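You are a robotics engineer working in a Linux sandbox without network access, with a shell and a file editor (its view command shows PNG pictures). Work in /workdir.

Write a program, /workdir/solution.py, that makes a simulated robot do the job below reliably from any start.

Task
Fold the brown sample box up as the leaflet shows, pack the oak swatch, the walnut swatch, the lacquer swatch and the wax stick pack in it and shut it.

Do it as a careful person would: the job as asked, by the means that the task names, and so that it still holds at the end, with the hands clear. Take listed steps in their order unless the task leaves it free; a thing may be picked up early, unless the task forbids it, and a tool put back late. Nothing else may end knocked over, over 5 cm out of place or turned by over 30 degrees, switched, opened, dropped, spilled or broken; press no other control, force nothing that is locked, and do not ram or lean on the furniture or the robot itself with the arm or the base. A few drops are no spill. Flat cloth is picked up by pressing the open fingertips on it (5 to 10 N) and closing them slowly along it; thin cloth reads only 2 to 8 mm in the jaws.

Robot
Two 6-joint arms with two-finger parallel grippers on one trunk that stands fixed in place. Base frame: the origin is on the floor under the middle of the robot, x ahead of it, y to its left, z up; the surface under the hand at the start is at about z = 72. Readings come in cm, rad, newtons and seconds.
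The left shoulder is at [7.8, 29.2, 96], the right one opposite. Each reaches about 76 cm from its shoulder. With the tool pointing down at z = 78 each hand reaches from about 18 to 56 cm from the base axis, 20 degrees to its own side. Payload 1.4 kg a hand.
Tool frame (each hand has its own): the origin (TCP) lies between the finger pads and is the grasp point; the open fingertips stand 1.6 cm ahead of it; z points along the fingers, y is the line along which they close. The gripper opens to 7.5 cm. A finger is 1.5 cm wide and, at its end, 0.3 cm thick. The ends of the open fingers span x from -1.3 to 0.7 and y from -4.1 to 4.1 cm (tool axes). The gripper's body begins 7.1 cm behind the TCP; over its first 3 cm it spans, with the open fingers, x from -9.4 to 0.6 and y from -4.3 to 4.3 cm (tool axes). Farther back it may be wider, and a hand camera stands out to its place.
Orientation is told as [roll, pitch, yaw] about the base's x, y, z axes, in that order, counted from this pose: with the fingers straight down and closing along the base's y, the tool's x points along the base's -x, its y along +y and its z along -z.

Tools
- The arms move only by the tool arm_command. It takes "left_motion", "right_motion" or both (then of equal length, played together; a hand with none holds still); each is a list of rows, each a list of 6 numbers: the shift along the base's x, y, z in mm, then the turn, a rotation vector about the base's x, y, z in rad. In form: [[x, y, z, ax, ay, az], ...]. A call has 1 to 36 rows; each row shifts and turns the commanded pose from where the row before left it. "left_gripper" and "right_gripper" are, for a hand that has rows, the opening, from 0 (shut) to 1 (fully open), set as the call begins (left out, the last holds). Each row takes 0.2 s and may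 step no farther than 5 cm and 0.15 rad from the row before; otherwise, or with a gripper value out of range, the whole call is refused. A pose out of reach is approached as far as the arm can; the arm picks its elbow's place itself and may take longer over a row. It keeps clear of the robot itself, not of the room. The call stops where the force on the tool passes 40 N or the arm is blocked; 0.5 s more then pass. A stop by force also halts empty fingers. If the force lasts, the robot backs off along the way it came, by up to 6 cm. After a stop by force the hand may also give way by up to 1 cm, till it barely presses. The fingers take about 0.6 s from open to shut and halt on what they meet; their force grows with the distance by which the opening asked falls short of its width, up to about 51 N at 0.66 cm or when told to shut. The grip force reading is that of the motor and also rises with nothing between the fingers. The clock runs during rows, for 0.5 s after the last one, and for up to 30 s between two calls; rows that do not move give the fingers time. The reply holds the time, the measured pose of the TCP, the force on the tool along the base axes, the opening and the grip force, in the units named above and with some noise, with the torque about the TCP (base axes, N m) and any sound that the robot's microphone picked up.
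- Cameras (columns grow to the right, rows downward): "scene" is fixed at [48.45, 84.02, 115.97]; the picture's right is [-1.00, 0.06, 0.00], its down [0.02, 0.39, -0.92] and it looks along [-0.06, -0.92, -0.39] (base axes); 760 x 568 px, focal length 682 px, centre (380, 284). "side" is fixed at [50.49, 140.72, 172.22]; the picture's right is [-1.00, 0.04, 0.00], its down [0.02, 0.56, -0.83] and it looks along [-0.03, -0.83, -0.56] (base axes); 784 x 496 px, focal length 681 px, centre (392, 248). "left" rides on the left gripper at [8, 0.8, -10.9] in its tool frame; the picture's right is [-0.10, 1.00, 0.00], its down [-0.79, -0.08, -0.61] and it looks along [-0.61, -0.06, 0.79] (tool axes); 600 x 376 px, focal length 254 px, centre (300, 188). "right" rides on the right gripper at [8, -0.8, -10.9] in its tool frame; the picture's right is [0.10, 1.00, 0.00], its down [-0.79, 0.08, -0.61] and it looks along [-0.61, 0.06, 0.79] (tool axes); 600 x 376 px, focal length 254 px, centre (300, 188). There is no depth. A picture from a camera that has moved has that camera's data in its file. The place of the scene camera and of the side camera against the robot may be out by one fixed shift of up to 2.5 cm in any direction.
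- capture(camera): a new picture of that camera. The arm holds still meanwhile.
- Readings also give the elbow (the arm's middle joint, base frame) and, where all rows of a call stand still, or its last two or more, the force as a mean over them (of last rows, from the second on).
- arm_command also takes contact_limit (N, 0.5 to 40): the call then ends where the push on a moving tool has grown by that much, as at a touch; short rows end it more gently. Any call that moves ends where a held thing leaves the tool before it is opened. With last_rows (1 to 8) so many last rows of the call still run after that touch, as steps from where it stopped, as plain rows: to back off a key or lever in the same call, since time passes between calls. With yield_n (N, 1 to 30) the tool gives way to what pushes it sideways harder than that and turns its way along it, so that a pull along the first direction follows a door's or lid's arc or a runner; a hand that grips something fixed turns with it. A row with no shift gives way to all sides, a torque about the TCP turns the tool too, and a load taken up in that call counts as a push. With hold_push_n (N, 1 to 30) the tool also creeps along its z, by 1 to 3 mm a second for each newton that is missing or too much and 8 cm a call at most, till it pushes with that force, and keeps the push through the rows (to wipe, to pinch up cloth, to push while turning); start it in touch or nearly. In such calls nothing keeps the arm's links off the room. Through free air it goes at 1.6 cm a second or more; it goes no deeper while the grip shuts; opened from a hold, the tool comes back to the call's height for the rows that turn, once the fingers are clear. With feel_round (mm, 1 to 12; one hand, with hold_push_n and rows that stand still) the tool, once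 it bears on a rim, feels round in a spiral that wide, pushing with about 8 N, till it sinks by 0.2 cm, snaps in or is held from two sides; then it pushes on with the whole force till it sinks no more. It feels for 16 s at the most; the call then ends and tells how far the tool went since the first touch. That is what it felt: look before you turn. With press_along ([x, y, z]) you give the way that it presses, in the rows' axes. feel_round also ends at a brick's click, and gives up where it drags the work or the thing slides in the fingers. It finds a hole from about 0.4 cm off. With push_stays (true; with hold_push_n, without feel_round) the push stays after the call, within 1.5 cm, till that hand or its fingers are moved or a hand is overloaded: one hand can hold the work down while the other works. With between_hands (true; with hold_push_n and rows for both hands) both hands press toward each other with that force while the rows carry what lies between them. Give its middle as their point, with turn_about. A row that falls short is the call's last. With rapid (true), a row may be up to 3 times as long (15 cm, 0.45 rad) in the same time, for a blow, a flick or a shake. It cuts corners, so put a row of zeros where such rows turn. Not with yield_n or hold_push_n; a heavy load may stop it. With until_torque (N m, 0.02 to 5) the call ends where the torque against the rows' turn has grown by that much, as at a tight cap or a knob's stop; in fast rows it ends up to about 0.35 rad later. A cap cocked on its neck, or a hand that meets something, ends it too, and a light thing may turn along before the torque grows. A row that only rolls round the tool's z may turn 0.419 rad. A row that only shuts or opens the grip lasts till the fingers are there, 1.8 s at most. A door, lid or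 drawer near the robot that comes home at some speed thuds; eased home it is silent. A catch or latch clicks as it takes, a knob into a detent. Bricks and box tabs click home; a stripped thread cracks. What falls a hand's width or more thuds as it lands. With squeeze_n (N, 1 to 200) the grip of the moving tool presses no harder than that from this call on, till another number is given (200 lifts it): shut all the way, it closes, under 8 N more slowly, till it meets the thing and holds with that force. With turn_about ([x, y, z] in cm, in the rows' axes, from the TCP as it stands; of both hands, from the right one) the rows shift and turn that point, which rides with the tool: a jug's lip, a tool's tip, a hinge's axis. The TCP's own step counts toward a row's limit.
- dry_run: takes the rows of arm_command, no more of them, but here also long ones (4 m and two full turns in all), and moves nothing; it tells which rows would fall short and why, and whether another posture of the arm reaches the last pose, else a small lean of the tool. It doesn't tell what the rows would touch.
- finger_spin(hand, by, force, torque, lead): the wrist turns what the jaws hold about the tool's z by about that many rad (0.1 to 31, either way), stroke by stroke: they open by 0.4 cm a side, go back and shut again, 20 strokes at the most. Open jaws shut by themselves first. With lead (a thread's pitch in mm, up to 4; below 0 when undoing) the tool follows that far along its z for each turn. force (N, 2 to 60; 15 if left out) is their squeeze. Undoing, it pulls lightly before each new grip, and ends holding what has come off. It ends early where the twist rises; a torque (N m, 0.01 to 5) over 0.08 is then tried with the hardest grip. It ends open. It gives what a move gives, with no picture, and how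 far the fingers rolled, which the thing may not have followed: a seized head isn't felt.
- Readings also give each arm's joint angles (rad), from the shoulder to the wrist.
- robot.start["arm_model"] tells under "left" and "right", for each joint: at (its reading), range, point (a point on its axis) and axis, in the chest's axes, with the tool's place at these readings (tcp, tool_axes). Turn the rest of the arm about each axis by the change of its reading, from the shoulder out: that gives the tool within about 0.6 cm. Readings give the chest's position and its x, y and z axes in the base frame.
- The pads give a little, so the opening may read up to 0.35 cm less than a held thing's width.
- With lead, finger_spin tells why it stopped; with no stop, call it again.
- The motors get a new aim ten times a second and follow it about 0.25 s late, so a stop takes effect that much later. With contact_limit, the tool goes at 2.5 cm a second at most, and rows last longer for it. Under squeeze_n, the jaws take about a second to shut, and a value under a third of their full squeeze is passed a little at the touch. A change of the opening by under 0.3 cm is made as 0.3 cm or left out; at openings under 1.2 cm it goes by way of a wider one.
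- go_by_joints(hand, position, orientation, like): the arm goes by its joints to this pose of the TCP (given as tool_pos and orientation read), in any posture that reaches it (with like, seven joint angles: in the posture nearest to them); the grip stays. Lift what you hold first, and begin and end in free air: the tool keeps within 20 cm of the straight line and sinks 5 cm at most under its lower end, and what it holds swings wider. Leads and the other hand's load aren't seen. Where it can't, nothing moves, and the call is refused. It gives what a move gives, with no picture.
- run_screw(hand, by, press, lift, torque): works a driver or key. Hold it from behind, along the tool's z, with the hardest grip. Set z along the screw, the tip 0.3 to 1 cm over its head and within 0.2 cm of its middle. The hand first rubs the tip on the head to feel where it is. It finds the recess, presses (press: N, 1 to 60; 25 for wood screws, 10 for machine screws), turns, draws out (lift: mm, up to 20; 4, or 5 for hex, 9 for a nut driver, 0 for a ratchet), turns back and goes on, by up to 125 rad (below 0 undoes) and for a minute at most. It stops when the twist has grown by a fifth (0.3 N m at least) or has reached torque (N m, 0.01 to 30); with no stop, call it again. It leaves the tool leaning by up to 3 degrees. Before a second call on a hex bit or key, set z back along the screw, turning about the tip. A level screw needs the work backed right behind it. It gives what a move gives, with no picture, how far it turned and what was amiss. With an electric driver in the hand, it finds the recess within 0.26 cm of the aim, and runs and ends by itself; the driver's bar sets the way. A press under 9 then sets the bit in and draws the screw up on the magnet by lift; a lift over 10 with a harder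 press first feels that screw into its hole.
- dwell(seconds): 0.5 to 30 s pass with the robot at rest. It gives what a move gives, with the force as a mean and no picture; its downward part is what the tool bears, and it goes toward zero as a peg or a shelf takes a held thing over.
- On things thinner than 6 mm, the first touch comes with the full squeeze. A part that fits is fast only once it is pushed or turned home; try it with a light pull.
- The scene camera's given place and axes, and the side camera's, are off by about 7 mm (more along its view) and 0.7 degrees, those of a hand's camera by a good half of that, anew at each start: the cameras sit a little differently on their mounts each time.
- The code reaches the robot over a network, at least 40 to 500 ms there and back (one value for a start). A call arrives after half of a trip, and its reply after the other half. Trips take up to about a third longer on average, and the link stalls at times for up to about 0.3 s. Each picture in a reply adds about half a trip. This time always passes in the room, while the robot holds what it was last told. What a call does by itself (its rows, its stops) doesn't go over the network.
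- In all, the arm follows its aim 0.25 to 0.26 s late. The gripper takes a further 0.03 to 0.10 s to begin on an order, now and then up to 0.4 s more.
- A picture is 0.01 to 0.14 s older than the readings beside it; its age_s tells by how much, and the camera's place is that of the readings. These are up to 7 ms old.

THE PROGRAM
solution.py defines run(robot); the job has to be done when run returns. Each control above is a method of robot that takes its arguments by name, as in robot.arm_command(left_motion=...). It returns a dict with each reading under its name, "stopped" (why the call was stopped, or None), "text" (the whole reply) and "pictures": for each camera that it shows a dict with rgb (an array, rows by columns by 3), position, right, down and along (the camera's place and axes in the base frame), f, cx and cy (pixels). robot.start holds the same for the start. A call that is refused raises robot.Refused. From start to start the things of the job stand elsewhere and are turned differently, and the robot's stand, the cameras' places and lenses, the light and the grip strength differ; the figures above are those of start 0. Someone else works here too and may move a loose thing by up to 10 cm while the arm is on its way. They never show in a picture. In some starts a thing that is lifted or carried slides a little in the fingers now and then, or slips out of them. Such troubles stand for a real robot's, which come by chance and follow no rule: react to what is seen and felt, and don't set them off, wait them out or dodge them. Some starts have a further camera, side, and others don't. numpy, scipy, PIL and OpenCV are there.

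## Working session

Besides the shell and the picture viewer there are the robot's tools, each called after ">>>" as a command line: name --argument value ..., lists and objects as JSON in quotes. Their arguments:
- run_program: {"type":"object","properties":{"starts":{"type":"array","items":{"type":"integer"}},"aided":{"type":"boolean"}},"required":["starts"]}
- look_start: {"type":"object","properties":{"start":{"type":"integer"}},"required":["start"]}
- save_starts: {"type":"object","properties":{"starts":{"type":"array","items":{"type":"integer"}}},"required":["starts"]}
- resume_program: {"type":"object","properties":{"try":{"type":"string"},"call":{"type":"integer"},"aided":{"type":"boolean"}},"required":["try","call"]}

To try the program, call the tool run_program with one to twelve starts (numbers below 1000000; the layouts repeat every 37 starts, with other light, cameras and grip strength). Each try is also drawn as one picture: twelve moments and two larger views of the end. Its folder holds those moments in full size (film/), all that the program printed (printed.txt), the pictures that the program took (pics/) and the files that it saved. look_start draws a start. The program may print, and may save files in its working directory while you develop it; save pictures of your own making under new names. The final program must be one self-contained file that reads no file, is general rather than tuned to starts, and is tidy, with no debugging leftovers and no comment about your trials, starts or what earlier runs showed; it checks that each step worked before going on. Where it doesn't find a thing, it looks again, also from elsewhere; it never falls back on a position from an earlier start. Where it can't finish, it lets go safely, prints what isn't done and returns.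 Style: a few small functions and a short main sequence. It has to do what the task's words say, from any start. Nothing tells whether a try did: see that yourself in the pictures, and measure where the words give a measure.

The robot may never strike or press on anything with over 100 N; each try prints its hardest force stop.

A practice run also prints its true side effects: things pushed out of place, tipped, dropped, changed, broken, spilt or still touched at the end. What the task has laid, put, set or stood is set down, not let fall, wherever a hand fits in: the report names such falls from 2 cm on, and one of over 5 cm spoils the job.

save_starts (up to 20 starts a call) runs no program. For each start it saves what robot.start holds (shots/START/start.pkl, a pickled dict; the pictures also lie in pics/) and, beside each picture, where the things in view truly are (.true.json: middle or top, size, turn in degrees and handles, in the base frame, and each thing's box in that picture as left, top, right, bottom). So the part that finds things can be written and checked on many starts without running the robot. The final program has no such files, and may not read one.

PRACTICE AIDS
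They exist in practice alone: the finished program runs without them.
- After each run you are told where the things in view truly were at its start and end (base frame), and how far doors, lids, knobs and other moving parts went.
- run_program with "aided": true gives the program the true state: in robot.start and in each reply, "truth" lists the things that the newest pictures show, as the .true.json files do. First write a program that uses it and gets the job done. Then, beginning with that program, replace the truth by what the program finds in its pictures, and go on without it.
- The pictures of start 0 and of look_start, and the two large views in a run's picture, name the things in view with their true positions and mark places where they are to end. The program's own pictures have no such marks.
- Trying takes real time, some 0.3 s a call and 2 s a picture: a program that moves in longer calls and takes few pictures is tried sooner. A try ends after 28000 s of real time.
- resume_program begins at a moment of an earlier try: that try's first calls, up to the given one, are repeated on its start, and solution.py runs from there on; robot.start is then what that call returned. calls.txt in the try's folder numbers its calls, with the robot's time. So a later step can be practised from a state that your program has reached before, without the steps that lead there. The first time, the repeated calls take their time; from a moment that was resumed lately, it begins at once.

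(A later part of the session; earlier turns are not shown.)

```bash
cd /workdir; wc -l src/*.py; cat src/h_items.py
```

```text
    92 src/a_base.py
   148 src/b_model.py
   217 src/c_view.py
   269 src/c_wfind.py
   125 src/d_kin.py
   352 src/e_cell.py
   130 src/e_survey.py
   602 src/f_fold.py
   147 src/g_lid.py
   246 src/h_items.py
   111 src/i_main.py
  2439 total
# ---- The items ----
# A grip is (turn from the item's x axis toward which the hand leans, lean, camera side, shift toward the near end).

GRIPS = [(turn, lean, side, 0) for lean, side in ((12, 1), (22, 1), (0, 1), (30, 1), (36, 1), (42, 1), (12, -1), (22, -1))
         for turn in (90, 270, 0, 180)]
FAR_GRIPS = [(turn + sign * skew, lean, 1, short) for lean, skew, short in (
    (46, 0, 1.2), (46, 14, 1.2), (48, 0, 1.8), (48, 26, 0.8))
    for turn in (90, 270, 0, 180) for sign in ((1, -1) if skew else (1,))]
DRAW = 10
PLACES_IN_BOX = [vec(x, y, CARD) for y in (3.3, -2.6) for x in (-3.2, 3.2)]


def gripping(place, grip, lift=0.0):
    """The pose that holds an item which lies at this place, or this far above it."""
    (spot, yaw), (turn, lean, side, short) = place, grip
    toward = heading(yaw + turn)
    return spot + (0.35 + lean / 120 + lift) * Z + (short - lean / 60) * toward, tool_axes(leaning(toward, lean), side * toward)


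def held_width(name, grip):
    return ITEMS[name][abs(wrap(grip[0], 180)) < 45]


def item_points(name, place):
    return np.mgrid[-0.5:0.51:0.125, -0.5:0.51:0.125, 0.5:1.1:0.5].reshape(3, -1).T * ITEMS[name] @ turn_z(place[1]).T + place[0]


def can_work_at(hand, place, grip, width, solid):
    path = [gripping(place, grip, lift) for lift in (0, 3, 7)]
    return hand.reaches(path, width) and not any(hand_meets(pose, width, solid, 0.2) for pose in path)


def solid_points(cell, but):
    """Points of the standing card and of all the items but one."""
    solid = np.concatenate([card_points(cell.angles, ["floor"])] + [item_points(*packed) for packed in cell.packed.items()]
                           + [item_points(other, cell.item(other)) for other in cell.items if other != but])
    return solid[solid[:, 2] > 0.6]


def plan_carry(cell, name, goals, grips=GRIPS):
    """A hand, a grip, and a few of the goals (lists of places, the best first) that suit both ends of the way."""
    solid = solid_points(cell, name)

    def suited(hand, grip, goal):
        return next(((spot, toward - grip[0]) for spot, toward in goal if can_work_at(
            hand, (spot, toward - grip[0]), grip, held_width(name, grip) + 1.1 if spot[2] > 0.1 else 7.5, solid)), None)

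    with cell.table.ignoring_items():
        ways = [(hand, grip) for grip, hand in product(grips, (cell.left, cell.right)) if can_work_at(hand, cell.item(name), grip, 7.5, solid)]
        ways.sort(key=lambda way: cell.tried[name, way[0].name, way[1]] + cell.tried[name, way[1][1]])
        for hand, grip in (way for goal, way in product(goals, ways) if suited(*way, goal)):
            places = []
            for goal in goals:
                if len(places) < 3 and all(np.linalg.norm(goal[0][0] - spot) > 5 for spot, _ in places):
                    places += filter(None, [suited(hand, grip, goal)])
            return hand, grip, places


def sight_item(hand, name, reach):
    """Look for an item where it was, or else within a reach. Returns its place, with the height that the hand's readings give it."""
    cell, view = hand.cell, hand.view()
    spot, yaw = cell.item(name)
    *found, fill = fit_item(view, name, spot, hidden_parts(view, cell.angles), yaw)
    if fill < 0.4 or np.linalg.norm(found[0] - spot) > 4:
        found = find_item([view], cell.angles, name, spot, reach, yaw)
    note("  sight", cell.robot.n, name, found and (found[0] - spot).round(1), found and wrap(found[1] - yaw, 180), fill)  # dev
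    if not found or not cell.table.near(cell.in_base(found[0])):
        raise Lost(f"the {name} is not where it was")
    found = found[0], yaw + wrap(found[1] - yaw, 180)
    cell.note_item(name, found)
    if np.linalg.norm((found[0] - spot)[:2]) > 3.5 or abs(found[1] - yaw) > 15:
        raise Moved(f"the {name} was moved")
    return found


def close_in(hand, name, pose_at, width):
    """Bring the hand near its pose at an item, looking twice on the way. Returns the item's place."""
    def backed(place, back, up):
        tip, axes = pose_at(place)
        return tip - back * axes[:, 2] + up * Z, axes

    hand.travel(backed(hand.cell.item(name), 4.5, 3), width)
    spot, yaw = sight_item(hand, name, 14)
    hand.move([backed((spot * vec(1, 1, 0.8), yaw), 2, 1.8)], step=1.5)
    hand.trim(0.3)
    return sight_item(hand, name, 10)


def pick_up(hand, name, grip):
    place = close_in(hand, name, partial(gripping, grip=grip), 7.5)
    with suppress(FellShort):
        hand.move([gripping(place, grip, 1.8)], step=0.8)
        hand.trim(0.2)
    with suppress(FellShort):
        hand.move([gripping(place, grip, -0.1)], step=0.5, settle=1)
    hand.move([hand.aim], 0, squeeze_n=11, settle=7)
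    where(hand, "picked", "-")  # dev
    note("  miss", hand.pose[0] - gripping(place, grip)[0], hand.reading("joint angles")[3])  # dev
    if not ITEMS[name][0] - 0.55 < hand.width < ITEMS[name][1] + 0.35 + abs(wrap(grip[0], 90)) / 16:
        hand.cell.tried[name, hand.name, grip] += 1
        raise Failed(f"the fingers missed the {name}")
    hand.cell.note_item(name, None)
    tip, axes = gripping(place, grip, 4)
    hand.move([(tip - grip[3] * axes[:, 2], axes)], step=1, carrying=True)


def bring_over(hand, grip, place, into_box):
    """Bring the held item to just above a place. Returns whether nothing lies in its way there."""
    hand.travel(gripping(place, grip, 7 if into_box else 4), load=True)
    if into_box:
        with suppress(Lost):
            hand.look(0.3)
    for lift in (5.5, 2.8) if into_box else (2.8,):
        hand.move([gripping(place, grip, lift)], step=0.8, carrying=True)
        hand.trim(0.25)
    hand.move([gripping(place, grip, 0.6)], step=0.5, settle=1, carrying=True)
    where(hand, "over", "-")  # dev
    return hand.pose[0][2] < hand.aim[0][2] + 0.7


def set_down(hand, name, grip, place, into_box):
    """Lower the held item and let go; in the box's back row, first slide it on toward the back to make room."""
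    width, back_row = hand.width, into_box and place[0][1] > 0
    place = place[0] + 1.3 * Y * back_row, place[1]
    hand.move([gripping(place, grip, 0.6), gripping(place, grip, -0.5)], step=0.4, settle=1, carrying=True)
    where(hand, "set", "-")  # dev
    if not hand.loaded:
        raise Slipped(f"the {name} left the fingers")
    hand.move([gripping(place, grip, -0.1)], width + 1.2 if into_box else 7.5, settle=2, squeeze_n=200)
    place = place[0] - 0.3 * Y * back_row, place[1] + 90 * (abs(width - held_width(name, grip)) > 0.65 + abs(wrap(grip[0], 90)) / 16)
    if into_box:
        hand.cell.packed[name] = place
    else:
        hand.cell.note_item(name, place)
    tip, axes = hand.aim
    hand.move([(tip + 2.5 * Z - 0.8 * Y * into_box, axes), (tip + 7 * Z - 1.3 * Y * into_box, axes)], step=1.2)


def carry(cell, name, way, into_box):
    """Take an item to the first of its places that proves to be free."""
    hand, grip, places = way
    note("--- carry", name, hand.name, *grip, *places[0], len(places))  # dev
    cell.other(hand).park()
    pick_up(hand, name, grip)
    for place in places:
        if bring_over(hand, grip, place, into_box) or place is places[-1]:
            return set_down(hand, name, grip, place, into_box)
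        note("  blocked place")  # dev
        hand.move([gripping(place, grip, 7)], step=1, carrying=True)


def plan_pack(cell, name):
    free = [spot for spot in PLACES_IN_BOX if all(np.linalg.norm(spot - other) > 3.5 for other, _ in cell.packed.values())]
    return plan_carry(cell, name, [[(spot + shift, toward) for shift in (0, 0.3 * Y, -0.3 * X * np.sign(spot[0])) for toward in (-90, 90, 0, 180)] for spot in free])


def work_area(cell):
    """Points (base frame) that the card covers now or will cover at the stations ahead."""
    walls = card_points({**cell.angles, **SQUARE})[::7]
    return np.concatenate([cell.in_base(card_points(cell.angles)[::7])] + [walls @ turn_z(yaw).T + vec(*spot, TABLE) for spot, yaw in cell.stations])


def spare_places(cell, name):
    """Places on the table, the best first, that are out of the way and easy to reach; each with the way to a shoulder."""
    table, spots, found = cell.table, Table.GRID[::3, ::3].reshape(-1, 3) + TABLE * Z, []
    others = [spot for spot, _ in cell.items.values()]
    spots = spots[(table.free[table.cells(spots)] > 4.5) & (table.clear[table.cells(spots)] > 6) & (spots[:, 0] > 28)]
    room = np.minimum(cdist(spots[:, :2], work_area(cell)[:, :2]).min(1) - 7.5, cdist(spots, others).min(1) - 8.5)
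    for hand in (cell.left, cell.right):
        reach = np.linalg.norm((spots - hand.arm.points[0])[:, :2], axis=1)
        cost = np.abs(reach - 47) + 0.2 * np.linalg.norm(spots - cell.items[name][0], axis=1) - 2 * np.minimum(room, 5)
        found += [(cost[k], (spots[k] - cell.origin) @ cell.turn * vec(1, 1, 0), hand) for k in np.argsort(cost) if room[k] > 0 and reach[k] < 63][:25]
    return [(spot, bearing(hand.toward_shoulder(spot))) for _, spot, hand in sorted(found, key=lambda way: way[0])]


def plan_aside(cell, name):
    """A way to take an item to where it is out of the way and easy to take; a far one is taken by its near end."""
    goals = [[place] for place in spare_places(cell, name)]
    return plan_carry(cell, name, goals) or cell.tried[name] < 2 and plan_carry(cell, name, goals, FAR_GRIPS)


def drawing(place, way, lift=0.0, pull=0.0):
    """The pose that puts the shut fingertips on an item's top; the hand lies low, with its camera to one side."""
    toward, lean, side = way
    return place[0] + (2.1 + lift) * Z + pull * toward, tool_axes(leaning(toward, lean), side * np.cross(Z, toward))


def plan_draw(cell, name):
    """A hand and a way to draw a far item nearer, along free table."""
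    place, solid = cell.item(name), solid_points(cell, name)
    hand = min((cell.left, cell.right), key=lambda hand: np.linalg.norm(hand.arm.points[0] - cell.items[name][0]))
    for swing, lean, side in product((0, 12, -12, 24, -24, 36, -36), (50, 55, 60), (1, -1)):
        way = turn_z(swing) @ hand.toward_shoulder(place[0]), lean, side
        path = [drawing(place, way, lift, pull) for lift, pull in ((3, 1), (0, 1), (0, 5), (0, DRAW))]
        track = place[0] + np.outer((DRAW / 2, DRAW), way[0])
        with cell.table.ignoring_items():
            if hand.reaches(path, 0) and not any(hand_meets(pose, 0, solid, 1) for pose in path) \
                    and cdist(track[:, :2], solid[:, :2]).min() > 3.5 and cell.supported(track[1], 3):
                return hand, way


def draw_near(cell, name, hand, way):
    """Press on a far item's top and draw it toward the shoulder."""
    note("--- draw", name, hand.name, *way)  # dev
    cell.other(hand).park()
    spot, yaw = place = close_in(hand, name, partial(drawing, way=way), 0)
    with suppress(FellShort):
        hand.move([drawing(place, way, 1.2)], step=0.8)
        hand.trim(0.3)
        hand.move([drawing(place, way), hand.pushing(drawing(place, way), -4 * Z)], step=1.2, settle=1)
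    where(hand, "on", "-"), note(truth_item(cell, name), spot)  # dev
    for pull in (1, 2, 3, 4, 6, DRAW):
        hand.move([hand.pushing(drawing(place, way, 0, pull), -4 * Z)], step=0.5)
        where(hand, "pull", "-"), note(truth_item(cell, name))  # dev
    where(hand, "drawn", "-"), note(truth_item(cell, name))  # dev
    cell.note_item(name, (spot + DRAW * way[0], yaw))
    hand.move([drawing(place, way, lift, DRAW + back) for lift, back in ((0, 0), (2.5, 0), (5, 4))], step=1.5)
    with suppress(Moved):
        sight_item(hand, name, 14)


def put_aside(cell, name):
    """Move an item out of the way, or else another one that hinders the hand from taking it."""
    spot = cell.item(name)[0]
    apart = {other: (other != name) * np.linalg.norm(cell.item(other)[0] - spot - 9 * cell.left.toward_shoulder(spot)) for other in cell.items}
    for moved in sorted((other for other in apart if apart[other] < 15), key=apart.get):
        way = plan_aside(cell, moved)
        if way:
            return carry(cell, moved, way, False)
        way = cell.items[moved][0][0] > 55 and plan_draw(cell, moved)
        if way:
            return draw_near(cell, moved, *way)
    raise Failed(f"the {name} is out of reach")


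def pack(cell, name):
    if name in cell.packed:
        return
    if name not in cell.items:
        raise Lost(f"the {name} is not to be seen")
    for _ in range(5):
        way = plan_pack(cell, name)
        if way:
            return carry(cell, name, way, True)
        put_aside(cell, name)
    raise Failed(f"the {name} cannot be brought into the box")
```

```bash
cd /workdir; cat src/g_lid.py; cat src/i_main.py; cat dev/ed.py; cat dev/strip
```

```text
# ---- The lid ----

RAISING = ((0, 0), (12, 3), (28, 6), (44, 8), (60, 9), (76, 10))


def raising_route(angles, name, along, tilt, side, last_tilt):
    """A wing, held lightly by its faces so that it can pivot there, draws the lid and the back wall up."""
    flap = Flap(angles, name)
    route = [(approach(flap, along, tilt, side)[0], 3, np.zeros(3))]
    for back, lid in RAISING:
        tip = Flap({**angles, "back": back, "lid": lid}, name).at(flap.now, 0.55 * flap.length, along)
        axes = flap.axes(flap.now, tilt + (last_tilt - tilt) * back / RAISING[-1][0], side)
        route.append(((tip, axes), 0, 1.5 * Flap(angles, "back").way(back + 90) * (back > 0)))
    return route


def plan_raise(cell):
    for (tilt, last_tilt), name, hand, along, side in product(
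            ((15, -35), (0, -35), (-15, -42), (30, -35), (-30, -50)), ("wingR", "wingL"), (cell.right, cell.left), (1.5, -0.5), (1, -1)):
        route = raising_route(cell.angles, name, along, tilt, side, last_tilt)
        if can_follow(hand, route) and not any(hand_meets(pose, 3, card_points({**cell.angles, "back": back, "lid": lid}, [name]))
                                               for (pose, _, _), (back, lid) in zip(route[1:], RAISING)):
            hold = hold_beside(cell.other(hand), [(0, -1), (-4, -1), (4, -1)], hand.room([pose for pose, _, _ in route], 3))
            if hold:
                return hand, name, (along, tilt, side, last_tilt), hold


def raise_lid(cell):
    """Crease the back wall, so that the fingers fit behind the lid."""
    if cell.angles["back"] + cell.angles["lid"] > 24:
        return
    hand, name, how, hold = arrange(cell, [partial(plan_raise, cell)], "lid")
    note("--- raise", hand.name, name, *how, *hold)  # dev
    hold_down(cell.other(hand), hold)
    take_flap(hand, name, *how[:3], squeeze=16)
    route = raising_route(cell.angles, name, *how)
    follow(hand, route[2:], "back lid " + name, step=1.2, turn=0.07)
    cell.wait(30)
    where(hand, "held", "back", "lid", name)  # dev
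    hand.move([route[-2][0], route[-3][0]], step=1.2, turn=0.07, settle=1)
    cell.angles.update(back=35, lid=1)
    hand.move([hand.aim], 3, settle=1)
    hand.back_off(5.5)
    hand.park()
    cell.other(hand).back_off(7)
    inspect(cell, 10, "back", "lid", name)
    if cell.angles["back"] + cell.angles["lid"] <= 24:
        raise Failed("the lid does not stay up")


def on_lid(back, lid, axes, radius, push=0):
    """The fingertips at the lid's outside; while it still lies back, the fingers' flank is at its far edge."""
    flap = Flap({**dict.fromkeys(HINGES, 0), "back": back}, "lid")
    tip = flap.at(lid, flap.length, 0, -0.4) + 3 * axes[:, 2] if back + lid < 75 else flap.at(lid, radius, 0, -0.4)
    return finger_pose(tip + 0.3 * Y, axes, 0.9, -Y), 0.9, (22 / radius + push) * flap.way(lid + 90)


def shutting_route(angles, lean, toward, turn):
    """The hand goes behind the lid and lays it over until the tuck flap is inside the front wall."""
    axes = tool_axes(leaning(heading(toward), lean), heading(turn))
    route = [on_lid(angles["back"] + (88 - angles["back"]) * share, angles["lid"] + (10 - angles["lid"]) * share, axes, 11.5)
             for share in np.linspace(0, 1, 6)]
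    route += [on_lid(89, lid, axes, radius, push) for lid, radius, push in (
        (20, 10, 0), (32, 9, 0), (45, 8.3, 0), (57, 8, 0), (66, 8, 2), (74, 8, 5), (82, 8, 8), (88, 8, 11))]
    tip, over = route[0][0][0] + 3 * Y, vec(1, 1, max(13, card_points(angles)[:, 2].max() - 2))
    return [((spot, axes), 0.9, np.zeros(3)) for spot in (over, tip - 7 * axes[:, 2], tip)] + route


def horn_path(axes):
    """The fingers, leaning forward, come down astride the front wall; the back of the inner one is a shoehorn."""
    return [(vec(0, -7.1, 4.0) - back * axes[:, 2], axes) for back in (8, 3.5, 0)]


def plan_shut(cell):
    horns = (tool_axes(leaning(-Y, 28), heading(turn)) for turn in (0, 180))
    horn = next((axes for axes in horns if cell.left.reaches(horn_path(axes), 3.4)), None)
    for how in product((30, 24), (90, 75), (0, -12, 12)):
        route = shutting_route(cell.angles, *how)
        if horn is not None and can_follow(cell.right, route + [(route[-1][0], 0.9, -18 * Z)]):
            return how, horn


def set_horn(hand, axes):
    """Grip the front wall; the opening tells how deep the fingers are."""
    path = horn_path(axes)
    hand.travel(path[0], 3.4)
    hand.look(0.4, back=6)
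    hand.move(path[1:2], step=1.5)
    hand.trim()
    tip = path[2][0]
    for _ in range(3):
        hand.move([(tip, axes)], 3.4, step=1.2, settle=1)
        hand.move([(tip, axes)], 0, squeeze_n=14, settle=6)
        where(hand, "horn", "front")  # dev
        if 1.25 < hand.width < 1.8:
            return
        tip = tip + np.clip((hand.width - 1.5) / 0.47, -0.9, 0.9) * Z
    raise Failed("the fingers do not sit on the front wall")


def lay_lid(hand, holder, how, horn):
    """Lay the lid over; its tuck flap slides down the holder's finger, which then makes way. Returns the pose on the lid."""
    hand.travel(*shutting_route(hand.cell.angles, *how)[0][:2])
    hand.look(0.3, back=6, lid=6)
    route = shutting_route(hand.cell.angles, *how)
    hand.travel(*route[1][:2])
    hand.move([route[2][0]])
    hand.trim(0.3)
    follow(hand, route[3:-2], "back lid tuck", step=1.0, settle=1)
    hand.cell.angles.update(back=54, lid=45)
    for width, goal in ((2.4, route[-2]), (3.2, route[-1])):
        holder.move([holder.aim], width, settle=2)
        follow(hand, [goal], "back lid tuck", step=1.0, settle=1)
        if hand.pose[0][2] < 5.8:
            break
    if hand.pose[0][2] > 6.8:
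        raise Failed("the tuck flap does not go in")
    holder.move(horn_path(horn)[1::-1], step=1)
    where(holder, "left off", "back", "lid", "tuck")  # dev
    return route[-1][0]


def is_shut(cell):
    return cell.angles["back"] + cell.angles["lid"] > 170


def shut_lid(cell):
    if is_shut(cell):
        return
    how, horn = arrange(cell, [partial(plan_shut, cell)], "lid")
    note("--- shut", *how, horn[:, 2], horn[:, 0])  # dev
    hand, holder = cell.right, cell.left
    hand.park()
    set_horn(holder, horn)
    over, axes = lay_lid(hand, holder, how, horn)
    follow(hand, [((over, axes), 0.9, -18 * Z)], "back lid tuck wingR wingL", step=0.8, settle=1)
    cell.wait(30)
    where(hand, "held", "back", "lid", "tuck")  # dev
    hand.move([(over, axes), (over - 12 * axes[:, 2], axes)], step=1)
    where(hand, "off", "back", "lid", "tuck")  # dev
    ajar = dict(cell.angles)
    cell.angles.update(back=90, lid=90, tuck=88)
    with suppress(Lost):
        if len(look_inside(cell, hand.look(1, lid=10, back=4))) == len(ITEMS) and is_shut(cell):
            return
    cell.angles = ajar
    raise Failed("the lid did not stay shut")


# ---- The job ----

SIDE_PLACES, INNER_PLACES, WING_PLACES, TUCK_PLACES = (2, -2, 5, -5), (4.7, -4.7, 0), (1.5, 4, -0.5), (0, 3, -3, 5, -5)


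def clear_way(cell):
    """Put aside the items that lie where the card is or will be."""
    for name in sorted(cell.items, key=lambda name: cell.items[name][0][0]):
        for _ in range(2):
            if name in cell.items and cdist([cell.items[name][0][:2]], work_area(cell)[:, :2]).min() < 6:
                persist(cell, put_aside, name)


def next_station(cell):
    clear_way(cell)
    (x, y), yaw = cell.stations.pop(0)
    persist(cell, steer, (x + max(6 - cell.table.free[cell.table.cells(vec(x, y))], 0), y), yaw)


def fold_up(cell, name, *how):
    persist(cell, fold_flap, name, *how, unsure=[name])


def first_side(cell):
    """The side that can be turned farthest where the blank lies; it then serves as a handle."""
    def farthest(name, margin):
        with cell.supposing(margin=margin):
            ways = rolls(cell, Flap({**cell.angles, name: 22}, name), 0, 155, SIDE_PLACES, TILTS)
            return ways[0][0] + 30 * bool(plan_pinch(cell, name, SIDE_PLACES, 0.57)) if ways and plan_pinch(cell, name, SIDE_PLACES) else 0

    return max(SIDES, key=lambda name: (farthest(name, cell.margin), farthest(name, -0.05)))


def fold_sides(cell):
    first = first_side(cell)
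    for name in sorted(SIDES, key=lambda name: name != first) + [first]:
        fold_up(cell, name, SIDE_PLACES, 85, 92)


def fold_ears(cell):
    for names in (("bearR", "bearL", "fearL"), ("fearR",)):
        next_station(cell)
        for name in names:
            persist(cell, fold_ear, name, unsure=[name])


def fold_front(cell):
    if not cell.locked:
        fold_flap(cell, "inner", INNER_PLACES, 66, 84)
        if cell.angles["front"] < 15:
            lift_front(cell)
        close_front(cell)


def fold_lid(cell):
    """Fold the lid's flaps, mend those that the work on the others has bent back, and raise the lid."""
    fold_up(cell, "wingL", WING_PLACES, 88, 95)
    next_station(cell)
    fold_up(cell, "tuck", TUCK_PLACES, 72, 78)
    fold_up(cell, "wingR", WING_PLACES, 88, 95)
    for _ in range(3):
        persist(cell, inspect, 14, "tuck", "wingR", "wingL", "bearR", "bearL")
        seen = dict(cell.angles)
        for name in ("bearR", "bearL"):
            persist(cell, fold_ear, name, 77, unsure=[name])
        fold_up(cell, "tuck", TUCK_PLACES, 70, 78)
        for name in ("wingR", "wingL"):
            fold_up(cell, name, WING_PLACES, 85, 95)
        if cell.angles == seen:
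            break
    persist(cell, raise_lid, unsure=["back", "lid"])


def pack_all(cell):
    """Pack the items; any that is then not seen in the box is sought on the table."""
    for _ in range(3):
        for name in ITEMS:
            persist(cell, pack, name, tries=6)
        unseen = {name: cell.packed.pop(name) for name in look_inside(cell, persist(cell, inspect, 0))}
        if unseen:
            recover(cell)
        cell.packed.update({name: place for name, place in unseen.items() if name not in cell.items and name not in cell.packed})
        if not cell.items:
            return
    raise Failed("the items do not stay in the box")


STEPS = {"find the box and the items": partial(persist, step=survey, tries=2),
         "make room round the box": clear_way,
         "fold up the sides": fold_sides,
         "fold in the ears": fold_ears,
         "fold up and lock the front wall": partial(persist, step=fold_front, unsure=["front", "inner"]),
         "fold the lid's flaps": fold_lid,
         "pack the swatches and the wax stick pack": pack_all,
         "shut the lid": partial(persist, step=shut_lid, unsure=["back", "lid"])}


def run(robot):
    cell, to_do = Cell(robot), list(STEPS)
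    try:
        for name, step in STEPS.items():
            step(cell)
            to_do.remove(name)
        print("The box is folded, packed and shut.")
    except (Failed, robot.Refused) as reason:
        print(f"Stopped: {reason}. Not done: {'; '.join(to_do)}.")
        let_go_safely(cell)
    with suppress(Failed):
        cell.park()
import re
def sub(f,a,b,n=1):
    p='/workdir/src/'+f; s=open(p).read(); assert s.count(a)>=1,(f,a); assert n!=1 or s.count(a)==1,(f,a,s.count(a)); open(p,'w').write(s.replace(a,b))
def func(f,name,new,indent=''):
    """replace a function or method (up to the next def/class/blank-separated top item)"""
    p='/workdir/src/'+f; s=open(p).read()
    m=re.search(r'^%sdef %s\(.*?(?=\n\n+%s(?=\S)|\n\n+(?=\S)|\n*\Z)'%(indent,name,indent),s,re.S|re.M); assert m,(f,name)
    open(p,'w').write(s[:m.start()]+new.strip('\n')+s[m.end():])
#!/usr/bin/env python3
# strip [out]: the final program, without development lines; lists unused names
import sys,glob,ast,re,py_compile
out=sys.argv[1] if len(sys.argv)>1 else '/workdir/solution.py'
parts=[]
for f in sorted(glob.glob('/workdir/src/[a-y]_*.py')):
    parts.append(''.join(l for l in open(f) if not l.rstrip().endswith('# dev')).strip('\n'))
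s='\n\n\n'.join(parts)+'\n'
s=re.sub(r', "[^"]*"  # devarg\n',', ',s)
open(out,'w').write(s); py_compile.compile(out,doraise=True)
t=ast.parse(s)
used={n.id for n in ast.walk(t) if isinstance(n,ast.Name) and isinstance(n.ctx,ast.Load)}|{n.attr for n in ast.walk(t) if isinstance(n,ast.Attribute) and isinstance(n.ctx,ast.Load)}
import builtins
defined=set(dir(builtins))
for n in ast.walk(t):
    if isinstance(n,(ast.FunctionDef,ast.ClassDef)):
        defined.add(n.name)
        if n.name not in used and n.name not in('run','__init__'): print('unused def',n.name)
    if isinstance(n,(ast.Import,ast.ImportFrom)):
        for a in n.names:
            defined.add(a.asname or a.name)
            if (a.asname or a.name) not in used: print('unused import',a.name)
    if isinstance(n,ast.Name) and isinstance(n.ctx,ast.Store): defined.add(n.id)
    if isinstance(n,ast.arg): defined.add(n.arg)
    if isinstance(n,ast.ExceptHandler) and n.name: defined.add(n.name)
    if isinstance(n,ast.FunctionDef):
        loads={m.id for m in ast.walk(n) if isinstance(m,ast.Name) and isinstance(m.ctx,ast.Load)}
        for a in n.args.args+n.args.kwonlyargs:
            if a.arg not in loads and a.arg not in('self','_'): print('unused arg',n.name,a.arg)
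        for m in ast.walk(n):
            if isinstance(m,ast.Name) and isinstance(m.ctx,ast.Store) and m.id not in loads and m.id!='_': print('unused local',n.name,m.id)
for n in t.body:
    if isinstance(n,ast.Assign):
        for m in ast.walk(n):
            if isinstance(m,ast.Name) and isinstance(m.ctx,ast.Store) and m.id not in used: print('unused global',m.id)
for n in ast.walk(t):
    if isinstance(n,ast.Name) and isinstance(n.ctx,ast.Load) and n.id not in defined: print('UNDEFINED',n.id,n.lineno)
print(len(s.split('\n')),'lines; longest',max(map(len,s.split('\n'))))
```

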